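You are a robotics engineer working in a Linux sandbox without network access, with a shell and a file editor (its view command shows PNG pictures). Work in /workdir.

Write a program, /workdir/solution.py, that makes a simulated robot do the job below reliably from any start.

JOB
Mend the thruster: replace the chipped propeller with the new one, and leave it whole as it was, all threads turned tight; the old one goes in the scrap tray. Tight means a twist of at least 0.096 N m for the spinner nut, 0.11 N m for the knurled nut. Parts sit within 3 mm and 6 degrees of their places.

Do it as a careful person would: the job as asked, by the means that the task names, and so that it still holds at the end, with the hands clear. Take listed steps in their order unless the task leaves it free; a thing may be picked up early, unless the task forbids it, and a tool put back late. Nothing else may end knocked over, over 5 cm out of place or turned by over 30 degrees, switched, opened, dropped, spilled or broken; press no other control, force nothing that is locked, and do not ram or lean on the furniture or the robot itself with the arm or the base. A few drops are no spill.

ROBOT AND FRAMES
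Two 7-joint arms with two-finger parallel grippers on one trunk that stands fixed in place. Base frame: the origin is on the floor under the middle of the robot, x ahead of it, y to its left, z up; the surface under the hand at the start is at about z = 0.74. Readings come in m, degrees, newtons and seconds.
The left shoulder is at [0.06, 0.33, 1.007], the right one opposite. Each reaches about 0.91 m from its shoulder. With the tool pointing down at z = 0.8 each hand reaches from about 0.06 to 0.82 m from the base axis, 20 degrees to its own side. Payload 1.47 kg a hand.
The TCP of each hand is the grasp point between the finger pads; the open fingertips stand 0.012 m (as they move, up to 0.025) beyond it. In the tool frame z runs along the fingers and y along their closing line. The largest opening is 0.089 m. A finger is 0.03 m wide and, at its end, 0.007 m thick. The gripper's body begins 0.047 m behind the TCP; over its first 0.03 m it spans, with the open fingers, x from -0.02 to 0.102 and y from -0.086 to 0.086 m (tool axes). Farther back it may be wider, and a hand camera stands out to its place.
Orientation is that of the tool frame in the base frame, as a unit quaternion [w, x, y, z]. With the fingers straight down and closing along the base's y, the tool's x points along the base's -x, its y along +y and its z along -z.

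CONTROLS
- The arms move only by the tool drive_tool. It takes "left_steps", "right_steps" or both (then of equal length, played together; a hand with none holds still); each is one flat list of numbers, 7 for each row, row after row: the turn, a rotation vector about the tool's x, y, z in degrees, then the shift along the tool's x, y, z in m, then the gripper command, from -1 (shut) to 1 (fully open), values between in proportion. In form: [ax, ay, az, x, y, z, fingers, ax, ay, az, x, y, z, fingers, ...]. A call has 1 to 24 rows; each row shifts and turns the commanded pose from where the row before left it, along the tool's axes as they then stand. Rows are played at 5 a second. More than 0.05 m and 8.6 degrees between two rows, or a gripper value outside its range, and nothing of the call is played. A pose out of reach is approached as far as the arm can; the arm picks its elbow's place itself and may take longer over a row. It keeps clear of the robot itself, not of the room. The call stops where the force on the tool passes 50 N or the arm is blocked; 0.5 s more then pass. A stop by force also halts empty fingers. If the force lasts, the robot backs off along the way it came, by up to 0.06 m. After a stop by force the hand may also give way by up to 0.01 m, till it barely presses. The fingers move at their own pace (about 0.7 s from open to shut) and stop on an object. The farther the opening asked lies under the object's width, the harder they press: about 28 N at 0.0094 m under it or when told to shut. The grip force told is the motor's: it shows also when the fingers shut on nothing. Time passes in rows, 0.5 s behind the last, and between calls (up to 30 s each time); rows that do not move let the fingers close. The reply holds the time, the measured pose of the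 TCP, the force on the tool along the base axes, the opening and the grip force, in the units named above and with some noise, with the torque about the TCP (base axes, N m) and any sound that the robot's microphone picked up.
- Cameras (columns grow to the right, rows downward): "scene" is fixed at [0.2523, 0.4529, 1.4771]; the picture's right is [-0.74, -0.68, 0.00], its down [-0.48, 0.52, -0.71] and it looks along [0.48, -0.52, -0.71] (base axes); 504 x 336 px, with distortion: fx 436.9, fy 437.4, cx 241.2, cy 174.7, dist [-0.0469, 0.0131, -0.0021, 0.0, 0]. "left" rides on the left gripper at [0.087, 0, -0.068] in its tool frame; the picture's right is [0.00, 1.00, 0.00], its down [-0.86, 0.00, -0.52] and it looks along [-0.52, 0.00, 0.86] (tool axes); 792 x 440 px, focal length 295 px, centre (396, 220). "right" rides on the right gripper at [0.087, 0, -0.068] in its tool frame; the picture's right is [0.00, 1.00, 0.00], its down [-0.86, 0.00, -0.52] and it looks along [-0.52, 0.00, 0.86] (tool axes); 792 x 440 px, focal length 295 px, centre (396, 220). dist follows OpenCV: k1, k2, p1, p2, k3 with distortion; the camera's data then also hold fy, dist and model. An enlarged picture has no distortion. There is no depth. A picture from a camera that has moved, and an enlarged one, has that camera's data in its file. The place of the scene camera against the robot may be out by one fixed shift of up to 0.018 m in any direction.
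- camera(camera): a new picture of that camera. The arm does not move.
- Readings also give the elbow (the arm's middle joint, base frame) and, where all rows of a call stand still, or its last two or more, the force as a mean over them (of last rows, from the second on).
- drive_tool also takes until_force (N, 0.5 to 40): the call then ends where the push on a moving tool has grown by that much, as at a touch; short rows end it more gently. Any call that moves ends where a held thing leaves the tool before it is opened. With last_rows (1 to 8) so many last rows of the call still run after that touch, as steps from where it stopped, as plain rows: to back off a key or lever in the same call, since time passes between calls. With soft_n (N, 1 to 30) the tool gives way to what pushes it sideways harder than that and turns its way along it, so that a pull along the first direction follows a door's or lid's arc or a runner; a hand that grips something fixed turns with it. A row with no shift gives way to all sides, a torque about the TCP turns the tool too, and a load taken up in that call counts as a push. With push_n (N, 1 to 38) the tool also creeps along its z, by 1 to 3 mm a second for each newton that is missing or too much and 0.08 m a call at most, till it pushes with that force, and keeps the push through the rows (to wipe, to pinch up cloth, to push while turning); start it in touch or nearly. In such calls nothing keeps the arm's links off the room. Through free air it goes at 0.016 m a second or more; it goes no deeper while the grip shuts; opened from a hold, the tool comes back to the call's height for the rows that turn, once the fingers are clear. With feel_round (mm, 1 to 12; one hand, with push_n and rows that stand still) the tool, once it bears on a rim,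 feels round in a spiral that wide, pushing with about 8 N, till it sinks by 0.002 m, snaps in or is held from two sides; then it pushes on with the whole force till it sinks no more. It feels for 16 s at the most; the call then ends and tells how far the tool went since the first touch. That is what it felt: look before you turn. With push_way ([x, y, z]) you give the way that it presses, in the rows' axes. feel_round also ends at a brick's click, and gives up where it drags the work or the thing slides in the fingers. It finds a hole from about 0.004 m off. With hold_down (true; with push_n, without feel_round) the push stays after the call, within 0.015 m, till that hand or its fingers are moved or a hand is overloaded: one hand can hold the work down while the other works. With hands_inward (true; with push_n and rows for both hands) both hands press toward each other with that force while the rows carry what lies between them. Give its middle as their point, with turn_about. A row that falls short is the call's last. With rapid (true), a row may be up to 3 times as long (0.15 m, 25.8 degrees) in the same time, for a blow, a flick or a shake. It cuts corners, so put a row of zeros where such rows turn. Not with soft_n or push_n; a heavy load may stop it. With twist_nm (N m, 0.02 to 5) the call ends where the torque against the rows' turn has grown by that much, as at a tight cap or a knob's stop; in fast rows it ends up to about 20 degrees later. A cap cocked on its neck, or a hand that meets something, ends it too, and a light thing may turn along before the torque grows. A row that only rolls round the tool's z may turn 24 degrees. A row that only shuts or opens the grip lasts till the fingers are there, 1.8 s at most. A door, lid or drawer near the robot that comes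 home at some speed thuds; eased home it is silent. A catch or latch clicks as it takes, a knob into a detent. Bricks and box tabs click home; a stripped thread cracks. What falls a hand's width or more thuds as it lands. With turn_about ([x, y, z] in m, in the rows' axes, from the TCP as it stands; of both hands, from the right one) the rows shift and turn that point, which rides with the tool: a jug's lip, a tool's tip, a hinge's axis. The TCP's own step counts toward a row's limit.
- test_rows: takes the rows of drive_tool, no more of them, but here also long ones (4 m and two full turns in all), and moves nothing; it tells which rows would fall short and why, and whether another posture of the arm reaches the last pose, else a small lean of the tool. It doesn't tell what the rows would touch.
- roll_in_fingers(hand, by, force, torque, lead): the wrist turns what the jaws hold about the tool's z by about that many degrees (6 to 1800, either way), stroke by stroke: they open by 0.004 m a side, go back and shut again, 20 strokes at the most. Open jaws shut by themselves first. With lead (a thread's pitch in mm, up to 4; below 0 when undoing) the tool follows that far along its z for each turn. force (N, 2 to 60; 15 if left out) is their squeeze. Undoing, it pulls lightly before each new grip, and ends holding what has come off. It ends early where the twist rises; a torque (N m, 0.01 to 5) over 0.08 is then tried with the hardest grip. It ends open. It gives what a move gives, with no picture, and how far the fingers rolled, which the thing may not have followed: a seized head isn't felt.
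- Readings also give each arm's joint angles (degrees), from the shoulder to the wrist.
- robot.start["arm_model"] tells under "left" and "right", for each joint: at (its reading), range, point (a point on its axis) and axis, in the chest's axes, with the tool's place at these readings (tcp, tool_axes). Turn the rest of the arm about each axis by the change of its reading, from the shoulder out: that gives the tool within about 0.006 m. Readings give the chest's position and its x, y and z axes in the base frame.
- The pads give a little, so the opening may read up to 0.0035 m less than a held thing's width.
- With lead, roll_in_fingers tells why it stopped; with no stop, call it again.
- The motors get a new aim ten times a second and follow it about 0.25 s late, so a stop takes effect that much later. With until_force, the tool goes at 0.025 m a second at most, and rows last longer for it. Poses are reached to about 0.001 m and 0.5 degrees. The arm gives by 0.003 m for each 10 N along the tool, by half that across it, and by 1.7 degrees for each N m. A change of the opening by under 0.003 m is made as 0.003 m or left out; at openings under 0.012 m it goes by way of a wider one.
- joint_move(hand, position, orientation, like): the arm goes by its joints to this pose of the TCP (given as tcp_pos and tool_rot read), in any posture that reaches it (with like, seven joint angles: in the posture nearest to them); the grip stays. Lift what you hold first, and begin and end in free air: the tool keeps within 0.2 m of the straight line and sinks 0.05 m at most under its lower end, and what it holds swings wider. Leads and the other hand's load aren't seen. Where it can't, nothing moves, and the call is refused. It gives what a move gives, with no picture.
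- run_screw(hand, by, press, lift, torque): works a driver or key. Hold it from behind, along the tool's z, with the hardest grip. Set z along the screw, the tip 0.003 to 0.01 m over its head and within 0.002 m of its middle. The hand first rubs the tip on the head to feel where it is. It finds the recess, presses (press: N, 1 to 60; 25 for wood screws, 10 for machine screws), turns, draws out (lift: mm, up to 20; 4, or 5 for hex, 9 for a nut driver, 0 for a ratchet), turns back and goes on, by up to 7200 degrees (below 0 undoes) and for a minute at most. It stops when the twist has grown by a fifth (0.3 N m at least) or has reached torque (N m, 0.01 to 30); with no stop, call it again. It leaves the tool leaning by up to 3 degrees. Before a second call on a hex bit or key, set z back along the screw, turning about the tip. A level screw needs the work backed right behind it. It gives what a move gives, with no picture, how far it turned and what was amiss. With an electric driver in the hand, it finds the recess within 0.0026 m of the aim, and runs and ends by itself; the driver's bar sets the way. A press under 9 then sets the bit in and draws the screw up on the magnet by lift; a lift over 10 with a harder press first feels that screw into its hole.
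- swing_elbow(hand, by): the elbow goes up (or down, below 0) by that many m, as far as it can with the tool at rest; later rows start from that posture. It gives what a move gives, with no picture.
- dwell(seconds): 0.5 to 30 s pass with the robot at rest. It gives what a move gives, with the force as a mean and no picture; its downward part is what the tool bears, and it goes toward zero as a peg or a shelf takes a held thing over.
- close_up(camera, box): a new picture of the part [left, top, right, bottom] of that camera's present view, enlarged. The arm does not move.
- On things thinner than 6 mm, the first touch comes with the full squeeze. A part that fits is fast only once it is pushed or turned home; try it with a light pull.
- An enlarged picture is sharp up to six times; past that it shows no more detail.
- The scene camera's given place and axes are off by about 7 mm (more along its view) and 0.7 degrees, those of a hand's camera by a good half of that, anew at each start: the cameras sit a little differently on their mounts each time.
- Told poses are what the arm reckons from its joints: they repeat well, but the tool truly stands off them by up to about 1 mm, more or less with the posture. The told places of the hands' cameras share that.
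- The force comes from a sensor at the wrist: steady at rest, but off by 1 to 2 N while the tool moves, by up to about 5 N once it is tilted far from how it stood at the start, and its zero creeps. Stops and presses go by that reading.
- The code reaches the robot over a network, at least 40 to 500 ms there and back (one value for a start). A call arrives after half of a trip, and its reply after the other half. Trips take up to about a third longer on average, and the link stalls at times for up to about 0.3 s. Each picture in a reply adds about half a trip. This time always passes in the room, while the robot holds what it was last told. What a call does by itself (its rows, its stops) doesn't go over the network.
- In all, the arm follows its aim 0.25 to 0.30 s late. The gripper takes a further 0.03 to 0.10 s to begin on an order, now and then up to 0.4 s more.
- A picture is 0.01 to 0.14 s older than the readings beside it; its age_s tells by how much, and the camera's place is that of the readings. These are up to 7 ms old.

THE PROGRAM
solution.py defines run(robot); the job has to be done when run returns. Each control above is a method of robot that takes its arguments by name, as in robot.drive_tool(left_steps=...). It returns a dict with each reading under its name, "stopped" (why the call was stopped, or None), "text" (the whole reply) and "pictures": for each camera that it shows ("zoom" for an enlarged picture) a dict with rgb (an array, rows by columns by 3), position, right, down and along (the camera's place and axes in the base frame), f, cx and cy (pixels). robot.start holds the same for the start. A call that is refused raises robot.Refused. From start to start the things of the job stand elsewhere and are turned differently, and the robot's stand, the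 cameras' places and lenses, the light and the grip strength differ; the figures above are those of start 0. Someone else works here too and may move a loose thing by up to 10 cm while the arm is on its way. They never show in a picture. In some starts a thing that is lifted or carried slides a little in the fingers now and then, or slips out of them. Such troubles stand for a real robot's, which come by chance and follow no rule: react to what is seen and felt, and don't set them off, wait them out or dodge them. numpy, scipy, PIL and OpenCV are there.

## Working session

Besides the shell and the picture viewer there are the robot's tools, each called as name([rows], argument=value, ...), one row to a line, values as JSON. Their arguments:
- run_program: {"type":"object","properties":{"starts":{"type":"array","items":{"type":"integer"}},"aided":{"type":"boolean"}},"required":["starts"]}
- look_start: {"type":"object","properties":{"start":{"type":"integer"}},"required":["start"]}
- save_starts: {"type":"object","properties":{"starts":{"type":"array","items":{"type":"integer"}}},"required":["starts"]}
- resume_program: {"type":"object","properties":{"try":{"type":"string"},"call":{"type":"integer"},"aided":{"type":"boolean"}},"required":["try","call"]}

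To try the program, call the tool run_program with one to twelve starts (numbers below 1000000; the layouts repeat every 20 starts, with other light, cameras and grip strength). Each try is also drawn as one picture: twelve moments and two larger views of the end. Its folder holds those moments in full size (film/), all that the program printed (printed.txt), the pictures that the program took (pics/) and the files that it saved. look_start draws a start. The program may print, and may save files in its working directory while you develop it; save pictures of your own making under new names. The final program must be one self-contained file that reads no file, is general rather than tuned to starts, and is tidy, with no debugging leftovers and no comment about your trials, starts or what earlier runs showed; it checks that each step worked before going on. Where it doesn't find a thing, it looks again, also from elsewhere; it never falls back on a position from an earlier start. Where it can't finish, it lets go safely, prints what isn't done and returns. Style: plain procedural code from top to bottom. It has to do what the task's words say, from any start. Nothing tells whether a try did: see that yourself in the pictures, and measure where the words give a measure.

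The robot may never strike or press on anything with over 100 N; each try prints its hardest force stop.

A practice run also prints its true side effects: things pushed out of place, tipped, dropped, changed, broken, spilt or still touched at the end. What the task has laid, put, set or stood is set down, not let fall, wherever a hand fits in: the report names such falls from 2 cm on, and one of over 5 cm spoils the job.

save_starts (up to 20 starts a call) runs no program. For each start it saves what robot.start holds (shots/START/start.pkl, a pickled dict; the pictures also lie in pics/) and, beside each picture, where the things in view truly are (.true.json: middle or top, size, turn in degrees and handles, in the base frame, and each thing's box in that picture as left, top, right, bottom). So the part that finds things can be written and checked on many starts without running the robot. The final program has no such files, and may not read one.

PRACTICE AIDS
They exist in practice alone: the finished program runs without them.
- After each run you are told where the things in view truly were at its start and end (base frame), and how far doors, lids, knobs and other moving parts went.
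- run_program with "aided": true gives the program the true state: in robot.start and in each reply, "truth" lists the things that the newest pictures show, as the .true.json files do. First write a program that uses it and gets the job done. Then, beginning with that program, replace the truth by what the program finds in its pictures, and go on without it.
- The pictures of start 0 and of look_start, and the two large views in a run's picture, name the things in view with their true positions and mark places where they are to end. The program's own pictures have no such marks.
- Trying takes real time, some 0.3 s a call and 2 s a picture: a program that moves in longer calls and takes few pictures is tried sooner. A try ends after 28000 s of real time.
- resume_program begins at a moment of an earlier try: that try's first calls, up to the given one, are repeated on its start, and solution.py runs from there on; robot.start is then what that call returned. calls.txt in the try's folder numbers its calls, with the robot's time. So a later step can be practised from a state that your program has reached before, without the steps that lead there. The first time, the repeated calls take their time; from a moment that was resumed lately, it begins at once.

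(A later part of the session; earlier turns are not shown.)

```bash
cd /workdir && cat build.sh && wc -l src/*.py dev/*.py && cat src/a_head.py src/b_motion.py
```

```text
#!/bin/sh
# build.sh [dev tail]: src/*.py -> solution.py
cd /workdir; cat src/*.py > solution.py
[ -n "$1" ] && cat dev/tail_common.py "$@" >> solution.py
python3 -m py_compile solution.py
   29 src/a_head.py
  148 src/b_motion.py
   97 src/c_camera.py
   95 src/d_thruster.py
   72 dev/base.py
   51 dev/cal0.py
   12 dev/logs.py
   13 dev/mont.py
   34 dev/tail_common.py
   53 dev/tail_data.py
  604 total
"""Replace the thruster's chipped propeller and build the thruster up again.

Lengths are in metres, angles in degrees, places in the base frame. A part's own
frame has its origin in the middle of its underside and z along its axis.
"""
from types import SimpleNamespace

import cv2
import numpy as np
from scipy.ndimage import map_coordinates
from scipy.optimize import least_squares
from scipy.spatial.transform import Rotation

# The robot.
SIDE = {"left": 1, "right": -1}
SHOULDER = {"left": np.array([0.06, 0.33]), "right": np.array([0.06, -0.33])}
REACH = (0.24, 0.70)            # from the shoulder, with the tool upright
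WRIST_RANGE = 140               # how far the last joint is used, either way
FULL_OPENING = 0.089
CAMERA_PLACE = np.array([0.0865, 0.0, -0.068])
CAMERA_AXES = np.array([[0, 1, 0], [-0.8555, 0, -0.5178], [-0.5178, 0, 0.8555]]).T
FOCAL, PICTURE = 295.4, np.array([792, 440])
UP = np.array([0.0, 0.0, 1.0])

# The thruster; heights are over the table.
STUD_SPACING = 0.046            # from the shaft
NUT_TOP = 0.106

S = SimpleNamespace()           # what is known so far; run() fills it


# ---------------------------------------------------------------- moving

def turn(axis, degrees):
    return Rotation.from_euler(axis, degrees, degrees=True).as_matrix()


def tool_axes(yaw, lean=0.0):
    """Fingers down, turned by yaw; a lean over 0 lifts the camera's side."""
    return turn("z", yaw) @ turn("y", lean) @ np.diag([-1.0, 1.0, -1.0])


def tip_length(opening):
    """How far the fingertips stand beyond the TCP."""
    return np.interp(opening, [0.02, 0.03, 0.045, 0.06, 0.075, 0.089],
                     [0.0247, 0.0245, 0.0229, 0.0205, 0.0167, 0.0117])


def at(xy, height):
    """The point that lies that high over the table."""
    return np.array([xy[0], xy[1], S.table + height])


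def command(name, **args):
    S.reading = getattr(S.robot, name)(**args)
    return S.reading


def tool_pose(hand):
    w, x, y, z = S.reading[hand + "_tool_rot"]
    return np.array(S.reading[hand + "_tcp_pos"]), Rotation.from_quat([x, y, z, w]).as_matrix()


def opening_of(hand):
    return S.reading[hand + "_gripper_width"]


def middle_yaw(hand, xy):
    """The yaw at which the last joint is in the middle of its range."""
    way = np.asarray(xy)[:2] - SHOULDER[hand]
    return np.degrees(np.arctan2(way[1], way[0])) + 180 * SIDE[hand]


def easy_yaw(hand, xy, wish=0.0):
    middle = middle_yaw(hand, xy)
    return np.clip(wish, middle - WRIST_RANGE, middle + WRIST_RANGE)


def nearest_turn(angle, near, period=360):
    return near + (angle - near + period / 2) % period - period / 2


def reaches(hand, xy):
    return REACH[0] < np.linalg.norm(np.asarray(xy)[:2] - SHOULDER[hand]) < REACH[1]


def adopt_reading(hand):
    """Take the measured pose as the one that the next rows start from."""
    place, axes = tool_pose(hand)
    rough = middle_yaw(hand, place) + SIDE[hand] * S.reading[hand + "_joint angles"][6]
    yaw = nearest_turn(np.degrees(np.arctan2(-axes[0, 1], axes[1, 1])), rough)
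    lean = np.degrees(np.arctan2(axes[2, 0], -axes[2, 2]))
    S.aim[hand] = SimpleNamespace(place=place, axes=axes, yaw=yaw, lean=lean)


def move(hand, place=None, yaw=None, lean=0.0, opening=None, speed=0.2, spin=110, **guard):
    """Go along a straight line. Returns why the move was stopped, or None."""
    aim = S.aim[hand]
    place = aim.place if place is None else np.asarray(place, float)
    yaw = aim.yaw if yaw is None else yaw
    if opening is not None:
        S.fingers[hand] = float(np.clip(2 * opening / FULL_OPENING - 1, -1, 1))
    start = tool_axes(aim.yaw, aim.lean)
    askew = Rotation.from_matrix(aim.axes.T @ start).magnitude() > 1e-6
    only_roll = np.linalg.norm((place - aim.place)[:2]) < 1e-6 and abs(lean) + abs(aim.lean) < 1e-6
    turn_step = min(spin / 5, 23 if only_roll else 7)
    count = int(np.ceil(max(1, np.linalg.norm(place - aim.place) / (speed / 5),
                            np.hypot(yaw - aim.yaw, lean - aim.lean) / turn_step)))
    rows, p, axes = [], aim.place, aim.axes
    for share in np.arange(0 if askew else 1, count + 1) / count:
        next_p = aim.place + share * (place - aim.place)
        next_axes = tool_axes(aim.yaw + share * (yaw - aim.yaw), aim.lean + share * (lean - aim.lean))
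        rows.append([*Rotation.from_matrix(axes.T @ next_axes).as_rotvec(degrees=True),
                     *axes.T @ (next_p - p), S.fingers[hand]])
        p, axes = next_p, next_axes
    for first in range(0, len(rows), 24):
        steps = [round(float(v), 7) for row in rows[first:first + 24] for v in row]
        reply = command("drive_tool", **{hand + "_steps": steps}, **guard)
        why = reply["stopped"] or ("out of reach" if "out of reach" in reply["text"] else None)
        if why:
            adopt_reading(hand)
            return why
    S.aim[hand] = SimpleNamespace(place=place, axes=axes, yaw=yaw, lean=lean)
    return None


def set_fingers(hand, opening):
    S.fingers[hand] = float(np.clip(2 * opening / FULL_OPENING - 1, -1, 1))
    command("drive_tool", **{hand + "_steps": [0, 0, 0, 0, 0, 0, S.fingers[hand]]})


def settle(hand):
    """Let the arm come to rest, so that the next move makes up for any error."""
    command("dwell", seconds=0.5)
    place, axes = tool_pose(hand)
    aim = S.aim[hand]
    if np.linalg.norm(place - aim.place) > 0.0004:
        aim.place = place
    if Rotation.from_matrix(aim.axes.T @ axes).magnitude() > np.radians(0.35):
        aim.axes = axes


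def raise_elbow(hand):
    """Keep one posture of the arm, so that its small errors stay the same."""
    joints = S.reading[hand + "_joint angles"]
    if abs(joints[4]) > 8:
        command("swing_elbow", hand=hand, by=0.2)
        adopt_reading(hand)


def rise(hand, height, speed=0.2):
    """Go straight up until the TCP is at least that high over the table."""
    aim = S.aim[hand]
    if aim.place[2] < S.table + height - 0.001:
        return move(hand, at(aim.place, height), lean=aim.lean, speed=speed)
    return None


def stand_aside(hand):
    spot = at([0.33, 0.40 * SIDE[hand]], 0.33)
    if np.linalg.norm(S.aim[hand].place - spot) > 0.01:
        rise(hand, 0.25)
        move(hand, spot, easy_yaw(hand, spot))


def go_over(hand, xy, height, yaw=None, opening=None):
    """Bring the empty hand over a place, by a way that clears everything."""
    stand_aside("left" if hand == "right" else "right")
    yaw = easy_yaw(hand, xy, S.aim[hand].yaw) if yaw is None else yaw
    rise(hand, min(height, 0.15))
    if abs(yaw - S.aim[hand].yaw) > 60:
        rise(hand, 0.15)
        move(hand, yaw=easy_yaw(hand, S.aim[hand].place, yaw))
    move(hand, at(xy, max(height, 0.15)), yaw, opening=opening)
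    raise_elbow(hand)
    if height < 0.15:
        move(hand, at(xy, height), yaw)
```

```bash
cd /workdir && cat src/c_camera.py src/d_thruster.py dev/tail_common.py dev/tail_data.py
```

```text
# ---------------------------------------------------------------- pictures

def camera_pose(tool, mount):
    """Place and axes (right, down, along) of a hand's camera; mount is its error."""
    place, axes = tool
    return (place + axes @ (CAMERA_PLACE + mount[:3]),
            axes @ CAMERA_AXES @ Rotation.from_rotvec(mount[3:]).as_matrix())


def project(view, points):
    q = (np.asarray(points) - view.eye) @ view.axes
    return view.centre + view.f * q[..., :2] / np.maximum(q[..., 2:], 1e-3)


def take_picture(hand, point=None, radius=0.03):
    """The hand camera's whole view, or a close-up of a ball round a point."""
    settle(hand)
    tool = tool_pose(hand)
    eye, axes = camera_pose(tool, S.mount[hand])
    if point is None:
        picture = S.robot.camera(camera=hand)["pictures"][hand]
    else:
        q = (point - eye) @ axes
        half = np.clip(FOCAL * radius / q[2], 40, 220) * np.array([1.8, 1.0])
        middle = np.clip(PICTURE / 2 + FOCAL * q[:2] / q[2], half, PICTURE - half)
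        box = [int(round(v)) for v in (*(middle - half), *(middle + half))]
        picture = S.robot.close_up(camera=hand, box=box)["pictures"]["zoom"]
    return SimpleNamespace(rgb=np.asarray(picture["rgb"], np.float32), f=picture["f"],
                           centre=np.array([picture["cx"], picture["cy"]]), eye=eye, axes=axes,
                           tool=tool, opening=opening_of(hand))


def behind_fingers(view, points, margin=0.001):
    """Which points the hand's own fingers hide from its camera."""
    place, axes = view.tool
    eye = (view.eye - place) @ axes
    ray = (points - place) @ axes - eye
    ray[np.abs(ray) < 1e-9] = 1e-9
    gap, tip = view.opening / 2 - margin, tip_length(view.opening) + margin
    hidden = np.zeros(ray.shape[:-1], bool)
    for side in (-1, 1):
        for outer, end in ((0.011, tip), (0.018, tip - 0.010), (0.06, tip - 0.036)):
            a = (np.array([-0.0155 - margin, side * gap, -0.06]) - eye) / ray
            b = (np.array([0.0155 + margin, side * (gap + outer + margin), end]) - eye) / ray
            enter, leave = np.minimum(a, b).max(-1), np.maximum(a, b).min(-1)
            hidden |= (enter < leave) & (enter < 1) & (leave > 0)
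    return hidden


def in_sight(view, points, margin=0.001):
    pixels = project(view, points)
    inside = ((pixels > 2) & (pixels < np.array(view.rgb.shape[1::-1]) - 3)).all(-1)
    return inside & ~behind_fingers(view, points, margin)


def level_grid(xy, half, step, height):
    """A square of points on a level plane; rows run along x, columns along y."""
    run = np.arange(-round(half / step), round(half / step) + 1) * step
    x, y = np.meshgrid(xy[0] + run, xy[1] + run, indexing="ij")
    return np.dstack([x, y, np.full_like(x, S.table + height)])


def sample(view, grid):
    """The picture's colours at a grid of points."""
    pixels = project(view, grid).astype(np.float32)
    return cv2.remap(view.rgb, pixels[..., 0], pixels[..., 1], cv2.INTER_LINEAR,
                     borderMode=cv2.BORDER_REPLICATE)


def ring_mean(image, inner, outer):
    """The mean over a ring round each pixel; the radii are in pixels."""
    size = int(outer) + 1
    distance = np.hypot(*np.mgrid[-size:size + 1, -size:size + 1])
    kernel = ((distance >= inner) & (distance <= outer)).astype(np.float32)
    return cv2.filter2D(np.asarray(image, np.float32), -1, kernel / kernel.sum())


def peaks(score, apart, count, least):
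    """Indices of the highest local maxima."""
    score, found = score.copy(), []
    while len(found) < count and score.max() > least:
        i, j = np.unravel_index(score.argmax(), score.shape)
        found.append((i, j))
        cv2.circle(score, (int(j), int(i)), int(apart), float(least), -1)
    return found


def colour_masks(rgb):
    """Where the colours of the things of the job are."""
    r, g, b = np.moveaxis(np.asarray(rgb, np.float32) + 4, -1, 0)
    return SimpleNamespace(
        orange=(g < 0.72 * r) & (g > 0.42 * r) & (b < 0.6 * g) & (r > 60),
        yellow=(g >= 0.68 * r) & (g < 1.02 * r) & (b < 0.62 * g),
        red=(g < 0.42 * r) & (b < 0.45 * r) & (r > 70),
        plain=np.minimum(np.minimum(r, g), b) > 0.62 * np.maximum(np.maximum(r, g), b))


# ---------------------------------------------------------------- the thruster and the table

def thruster_candidates(view):
    """Places and yaws where an orange ring has a dark nut on either side."""
    step = 0.002
    rim = level_grid(view.tool[0][:2] + [0.08, 0], 0.36, step, 0.087)
    tops = rim + [0, 0, NUT_TOP - 0.087 - 0.004]
    orange = colour_masks(sample(view, rim)).orange & in_sight(view, rim)
    ring = ring_mean(orange, 0.0245 / step, 0.028 / step) - ring_mean(orange, 0.045 / step, 0.055 / step)
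    rgb = sample(view, tops)
    dark = colour_masks(rgb).plain & (rgb.mean(-1) < 0.62 * np.median(view.rgb)) & in_sight(view, tops)
    nut = ring_mean(dark, 0, 0.009 / step)
    found = []
    for i, j in peaks(ring, 0.03 / step, 8, 0.3):
        yaws = np.arange(-90, 90, 3)
        di, dj = np.array([-np.sin(np.radians(yaws)), np.cos(np.radians(yaws))]) * STUD_SPACING / step
        both = np.minimum(map_coordinates(nut, [i + di, j + dj], order=1),
                          map_coordinates(nut, [i - di, j - dj], order=1))
        yaw = np.degrees(np.angle((both ** 4 * np.exp(2j * np.radians(yaws))).sum())) / 2
        if both.max() > 0.4:
            found.append((ring[i, j] * both.max(), rim[i, j, :2], yaw))
    return [(xy, yaw) for _, xy, yaw in sorted(found, key=lambda item: -item[0])]


def nut_hole(view, guess, within):
    """The pixel at the middle of the hole in a knurled nut's top, or None."""
    step = 0.0002
    grid = level_grid(guess, within + 0.008, step, NUT_TOP)
    shade = cv2.GaussianBlur(np.log(sample(view, grid).mean(-1) + 8), (0, 0), 0.8)
    face = ring_mean(shade, 0.003 / step, 0.007 / step)
    spread = np.sqrt(np.maximum(ring_mean(shade ** 2, 0.003 / step, 0.007 / step) - face ** 2, 0))
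    score = face - ring_mean(shade, 0.001 / step, 0.002 / step) - 4 * spread
    score[np.linalg.norm(grid[..., :2] - guess[:2], axis=-1) > within] = 0
    score[ring_mean(in_sight(view, grid), 0, 0.005 / step) < 0.99] = 0
    found = peaks(score, 1, 1, 0.15)
    if not found:
        return None
    middle = np.array(found[0], float)
    angles, radii = np.linspace(0, 2 * np.pi, 48, endpoint=False), np.arange(6, 17, 0.25)
    ways = np.array([np.cos(angles), np.sin(angles)])
    for _ in range(2):
        spokes = map_coordinates(shade, middle[:, None, None] + ways[..., None] * radii, order=1)
        weight = np.maximum(np.gradient(spokes, axis=1), 0) ** 3 + 1e-12
        edge = (weight * radii).sum(1) / weight.sum(1)
        middle += least_squares(lambda c: c[:2] @ ways + c[2] - edge, [0, 0, 11],
                                loss="cauchy", f_scale=0.4).x[:2]
    return project(view, grid[0, 0] + [*middle * step, 0])


def stud_places(xy, yaw):
    across = turn("z", yaw)[:2, 1] * STUD_SPACING
    return np.array([xy - across, xy + across])


def fit_mount(sightings, xy, yaw):
    """The camera's mount error and the thruster's place that explain the sightings."""
    def misses(x):
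        out = []
        for view, stud, pixel in sightings:
            view.eye, view.axes = camera_pose(view.tool, x[:6])
            hole = at(stud_places(x[6:8], np.degrees(x[8]))[stud], NUT_TOP)
            out.extend((project(view, hole) - pixel) / view.f * ((hole - view.eye) @ view.axes[:, 2]))
        return np.array([*np.array(out) / 0.0002, *x[:3] / 0.005, *x[3:6] / 0.006])

    x = np.array([0, 0, 0, 0, 0, 0, *xy, np.radians(yaw)])
    x = least_squares(misses, x, x_scale=0.001).x
    x = least_squares(misses, x, x_scale=0.001, loss="soft_l1", f_scale=2).x
    return x[:6], x[6:8], np.degrees(x[8]), np.percentile(np.abs(misses(x)[:-6]), 80) * 0.0002


def calibrate(hand, xy, yaw):
    """Look at the nuts from all round: that tells how the camera sits on the hand
    and where the thruster stands as this arm reckons it."""
    sightings, miss = [], 1.0
    S.mount[hand] = np.zeros(6)
    for wrist, across, height in ((-135, 0, 0.24), (-135, -1, 0.16), (-135, 1, 0.16), (-45, 0, 0.17),
                                  (40, 0.6, 0.16), (40, -0.6, 0.16), (130, 0, 0.17), (130, 0, 0.24)):
        spot = xy + turn("z", yaw)[:2, 1] * STUD_SPACING * across
        if not reaches(hand, spot):
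            spot = xy
        go_over(hand, spot, height, middle_yaw(hand, xy) + SIDE[hand] * wrist, FULL_OPENING)
        view = take_picture(hand, at(xy, NUT_TOP), 0.058)
        for stud, guess in enumerate(stud_places(xy, yaw)):
            pixel = nut_hole(view, guess, 0.025 if len(sightings) < 8 else 0.012)
            if pixel is not None:
                sightings.append((view, stud, pixel))
        if len(sightings) < 2:
            return False
        S.mount[hand], xy, yaw, miss = fit_mount(sightings, xy, yaw)
    if len(sightings) < 10 or miss > 0.0007:
        return False
    S.shaft[hand], S.studs[hand], S.yaw[hand] = xy, stud_places(xy, yaw), yaw
    return True


# ================================================================ dev only
import pickle, time
np.set_printoptions(suppress=True, precision=4, linewidth=200)
LOG = []
DEV = SimpleNamespace(truth=[], tag='', log=open('log.txt', 'w'), t=0)
def dlog(*a): print(*a, file=DEV.log, flush=True)
class Proxy:
    def __init__(self, robot): self.r = robot; self.start = robot.start; self.Refused = robot.Refused
    def __getattr__(self, name):
        def f(**k):
            r = getattr(self.r, name)(**k)
            if name in ('camera', 'close_up'): DEV.truth = r.get('truth') or []
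            elif name != 'dwell':
                h = k.get('hand') or ('left' if 'left_steps' in k else 'right')
                w, x, y, z = r[h + '_tool_rot']; A = Rotation.from_quat([x, y, z, w]).as_matrix()
                extra = ' | '.join(l for l in r['text'].split('\n') if not l.startswith(('left_', 'right_', 'chest', 'time_s', 'right joints', 'left joints')))
                dlog('   %6.1f %s %s n%d' % (r['time_s'], name[:5], h[0], len(k.get(h + '_steps', [])) // 7), np.round(np.array(r[h + '_tcp_pos']) * 1000, 1), 'yaw %.1f lean %.1f roll %.1f' % (np.degrees(np.arctan2(-A[0, 1], A[1, 1])), np.degrees(np.arctan2(A[2, 0], -A[2, 2])), np.degrees(A[2, 1])),
                     'F', r[h + '_ft_force'], 'Mz', r[h + '_moment'][2], 'w', r[h + '_gripper_width'], r[h + '_gripper_force'], 'q', np.round(r[h + '_joint angles']).astype(int), extra[:150])
            if 'time_s' in r: DEV.t = r['time_s']
            return r
        return f
_take = take_picture
def take_picture(hand, point=None, radius=0.03):
    import sys
    v = _take(hand, point, radius)
    d = {k: x for k, x in vars(v).items()}
    d.update(rgb=cv2.imencode('.png', v.rgb.astype(np.uint8))[1], truth=DEV.truth, hand=hand, tag=DEV.tag, caller=sys._getframe(1).f_code.co_name, t=DEV.t, point=point, table=S.table, mount=S.mount[hand], shaft=dict(S.shaft), n=len(LOG))
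    LOG.append(d)
    with open('views.pkl', 'ab') as f: pickle.dump(d, f)
    dlog('   pic', d['n'], d['caller'])
    return v
def truth(word): return [t for t in DEV.truth if word in t['name'] and 'centre' in t]
def run(robot):
    T={t['name']:t for t in robot.start['truth']}
    S.robot=Proxy(robot); S.reading=robot.start; S.table=0.74; S.aim={}; S.fingers={'left':1.,'right':1.}
    S.mount={h:np.zeros(6) for h in SIDE}; S.shaft={}; S.studs={}; S.yaw={}
    for h in SIDE: adopt_reading(h)
    h='right'
    go_over(h,[0.44,-0.03],0.34); v=take_picture(h); c=thruster_candidates(v); print(c)
    C=np.array(T['propeller nozzle']['centre'])
    for h in ('left','right'):
        print(calibrate(h,*c[0]),S.mount[h]*1000,(S.shaft[h]-C[:2])*1000,S.yaw[h],DEV.t)
    C=S.shaft[h]
    go_over(h,C+[-0.11,0],0.35,easy_yaw(h,C+[-0.11,0])); DEV.tag='over'; take_picture(h)
    def photos(xy,hh,rad):
        for yaw,lean,back,z in[(-20,0,0,0.09),(-110,0,0,0.09),(-200,0,0,0.09),(-20,0,-0.05,0.11),(-20,-28,0.035,0.055)]:
            go_over(h,xy,0.15,yaw,0.089)
            move(h,at(xy-turn('z',yaw)[:2,0]*back,z+hh),yaw,lean); take_picture(h,at(xy,hh),rad); rise(h,0.15); move(h)
    def unscrew(xy,z,pitch,w):
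        m=middle_yaw(h,xy); go_over(h,xy,0.15,m-135,w+0.012); settle(h); move(h,at(xy,z),speed=0.1)
        for k in range(9):
            set_fingers(h,0); z+=pitch*0.75; move(h,at(xy,z),m+135)
            if k==8: break
            set_fingers(h,w+0.012); move(h,yaw=m-135)
        move(h,at(xy,z+0.02),speed=0.025,until_force=6)
    def park(xy,kind,hh,rad,w,z):
        DEV.tag='held '+kind
        rise(h,0.17); take_picture(h,S.aim[h].place-[0,0,0.02],rad)
        move(h,at(xy,0.17),easy_yaw(h,xy,S.aim[h].yaw),speed=0.1);move(h,at(xy,z+0.01),speed=0.1); take_picture(h,S.aim[h].place-[0,0,0.02],rad)
        move(h,at(xy,z-0.01),speed=0.015,until_force=3); take_picture(h,S.aim[h].place-[0,0,0.02],rad)
        DEV.tag='open '+kind
        set_fingers(h,w+0.016); take_picture(h,S.aim[h].place-[0,0,0.02],rad)
        DEV.tag='table '+kind
        if hh: photos(xy,hh,rad)
    unscrew(S.studs[h][0],0.1155,0.0008,0.022); park(C+[-0.14,-0.02],'knurled',0.01,0.02,0.022,0.031)
    unscrew(S.studs[h][1],0.1155,0.0008,0.022); park(C+[0.09,-0.06],'knurled',0,0.02,0.022,0.031)
    go_over(h,C,0.15,S.yaw[h]-90,0.08); move(h,at(C,0.09),speed=0.1); set_fingers(h,0); rise(h,0.17,0.05)
    park(C+[-0.14,0.12],'nozzle',0.02,0.06,0.06,0.041)
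    unscrew(C,0.108,0.001,0.019); park(C+[-0.14,-0.13],'spinner',0.012,0.02,0.019,0.027)
    DEV.tag='thruster'; photos(C,0.08,0.05)
    go_over(h,C+[-0.11,0],0.35,easy_yaw(h,C+[-0.11,0])); DEV.tag='over'; take_picture(h)
    h='left'; DEV.tag='table new'; N=np.array(T['new propeller']['centre'][:2]); 
    for yaw,lean,back,z in[(20,0,0,0.09),(110,0,0,0.09),(-5,0,-0.02,0.07),(60,0,0,0.06),(20,-28,0.035,0.055)]:
        go_over(h,N,0.15,yaw,0.089); move(h,at(N-turn('z',yaw)[:2,0]*back,z+0.013),yaw,lean); take_picture(h,at(N,0.013),0.025); rise(h,0.15); move(h)
    h='right'; go_over(h,C+[-0.14,-0.13],0.15,-30,0.035); move(h,at(C+[-0.14,-0.13],0.027),speed=0.1); set_fingers(h,0); rise(h,0.15); move(h,at(C,0.15),middle_yaw(h,C)+135); settle(h)
    move(h,at(C,0.10),speed=0.02,until_force=3); z=S.aim[h].place[2]-S.table; m=middle_yaw(h,C)
    for k in range(10):
        set_fingers(h,0); z-=0.00075
        if move(h,at(C,z),m-135,twist_nm=0.1): break
        set_fingers(h,0.031); move(h,yaw=m+135)
    set_fingers(h,0.031); move(h,yaw=m+60); set_fingers(h,0); out=[]
    for i in range(30):
        move(h,yaw=S.aim[h].yaw-3); out.append(S.reading[h+'_moment'][2])
    print(k,out)
    set_fingers(h,0.031); rise(h,0.15); take_picture(h,at(C,0.09),0.03); print(truth('spinner'))
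```

run_program(starts=[0], aided=true)

```text
start 0: the program ran to its end; ended at 791 s after 517 calls; force stops 0; side effects: none; picture: runs/008_start0/film.png
truly, at the start (base frame, m): new propeller middle [0.664, 0.131, 0.753], turned -85.0 degrees; propeller nozzle middle [0.535, 0.03, 0.808], turned -90.0 degrees; spinner nut middle [0.535, 0.03, 0.834], turned -90.0 degrees; knurled nut middle [0.535, 0.076, 0.836], turned -90.0 degrees; knurled nut middle [0.535, -0.016, 0.836], turned -90.0 degrees; chipped propeller middle [0.535, 0.03, 0.809], turned -90.0 degrees; scrap top [0.547, -0.093, 0.744], turned -176.0 degrees; shaft oiler middle [0.355, -0.312, 0.781], turned -97.0 degrees; scrap tray middle [0.547, -0.093, 0.755], turned -176.0 degrees; grease pot middle [0.423, -0.313, 0.763], turned -83.0 degrees; cell tester middle [0.491, -0.313, 0.772], turned -76.0 degrees; green plug middle [0.411, 0.381, 0.746], turned -179.0 degrees; receiver battery middle [0.559, -0.313, 0.768], turned -104.0 degrees; blue plug middle [0.531, 0.391, 0.746], turned -179.0 degrees
truly, at the end (base frame, m): new propeller middle [0.664, 0.131, 0.753], turned -85.0 degrees; propeller nozzle middle [0.396, 0.149, 0.758], turned -90.0 degrees; spinner nut middle [0.535, 0.03, 0.834], turned -53.0 degrees; knurled nut middle [0.623, -0.03, 0.749], turned 177.0 degrees; knurled nut middle [0.396, 0.01, 0.749], turned -169.0 degrees; chipped propeller middle [0.535, 0.03, 0.809], turned -90.0 degrees; scrap top [0.547, -0.093, 0.744], turned -176.0 degrees; scrap tray middle [0.547, -0.093, 0.755], turned -176.0 degrees; leaflet middle [0.839, 0.009, 0.873], turned -92.0 degrees; yellow plug middle [0.351, 0.448, 0.747], turned -179.0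 degrees; green plug middle [0.411, 0.381, 0.746], turned -179.0 degrees; receiver battery middle [0.559, -0.313, 0.768], turned -104.0 degrees; cell tester middle [0.491, -0.313, 0.772], turned -76.0 degrees; red plug middle [0.469, 0.538, 0.747], turned -1.0 degrees; spares case middle [0.627, -0.312, 0.763], turned -90.0 degrees; blue plug middle [0.531, 0.391, 0.746], turned -179.0 degrees
[(array([0.5343, 0.0319]), np.float64(0.21287075390649368))]
True [ 2.4634 -1.4112 -3.2055 -9.1488  4.3396  1.665 ] [-0.1031 -0.2278] 0.0977468809064726 50.9
True [-1.463  -2.7582  3.1345  1.6546  0.7385  0.0192] [ 0.461  -0.4437] -0.07617536520971514 99.6
8 [0.08, 0.06, 0.05, 0.01, 0.02, -0.02, 0.09, 0.07, 0.12, 0.11, 0.14, 0.15, 0.21, 0.27, 0.25, 0.25, 0.2, 0.2, 0.18, 0.14, 0.1, 0.05, 0.06, 0.02, 0.02, -0.02, 0.06, 0.2, 0.27, 0.25]
[{'name': 'spinner nut', 'centre': [0.535, 0.03, 0.834], 'size': [0.02, 0.02, 0.024], 'yaw': -53.0, 'tilt': 0, 'foot_top_z': [0.822, 0.846]}]
```

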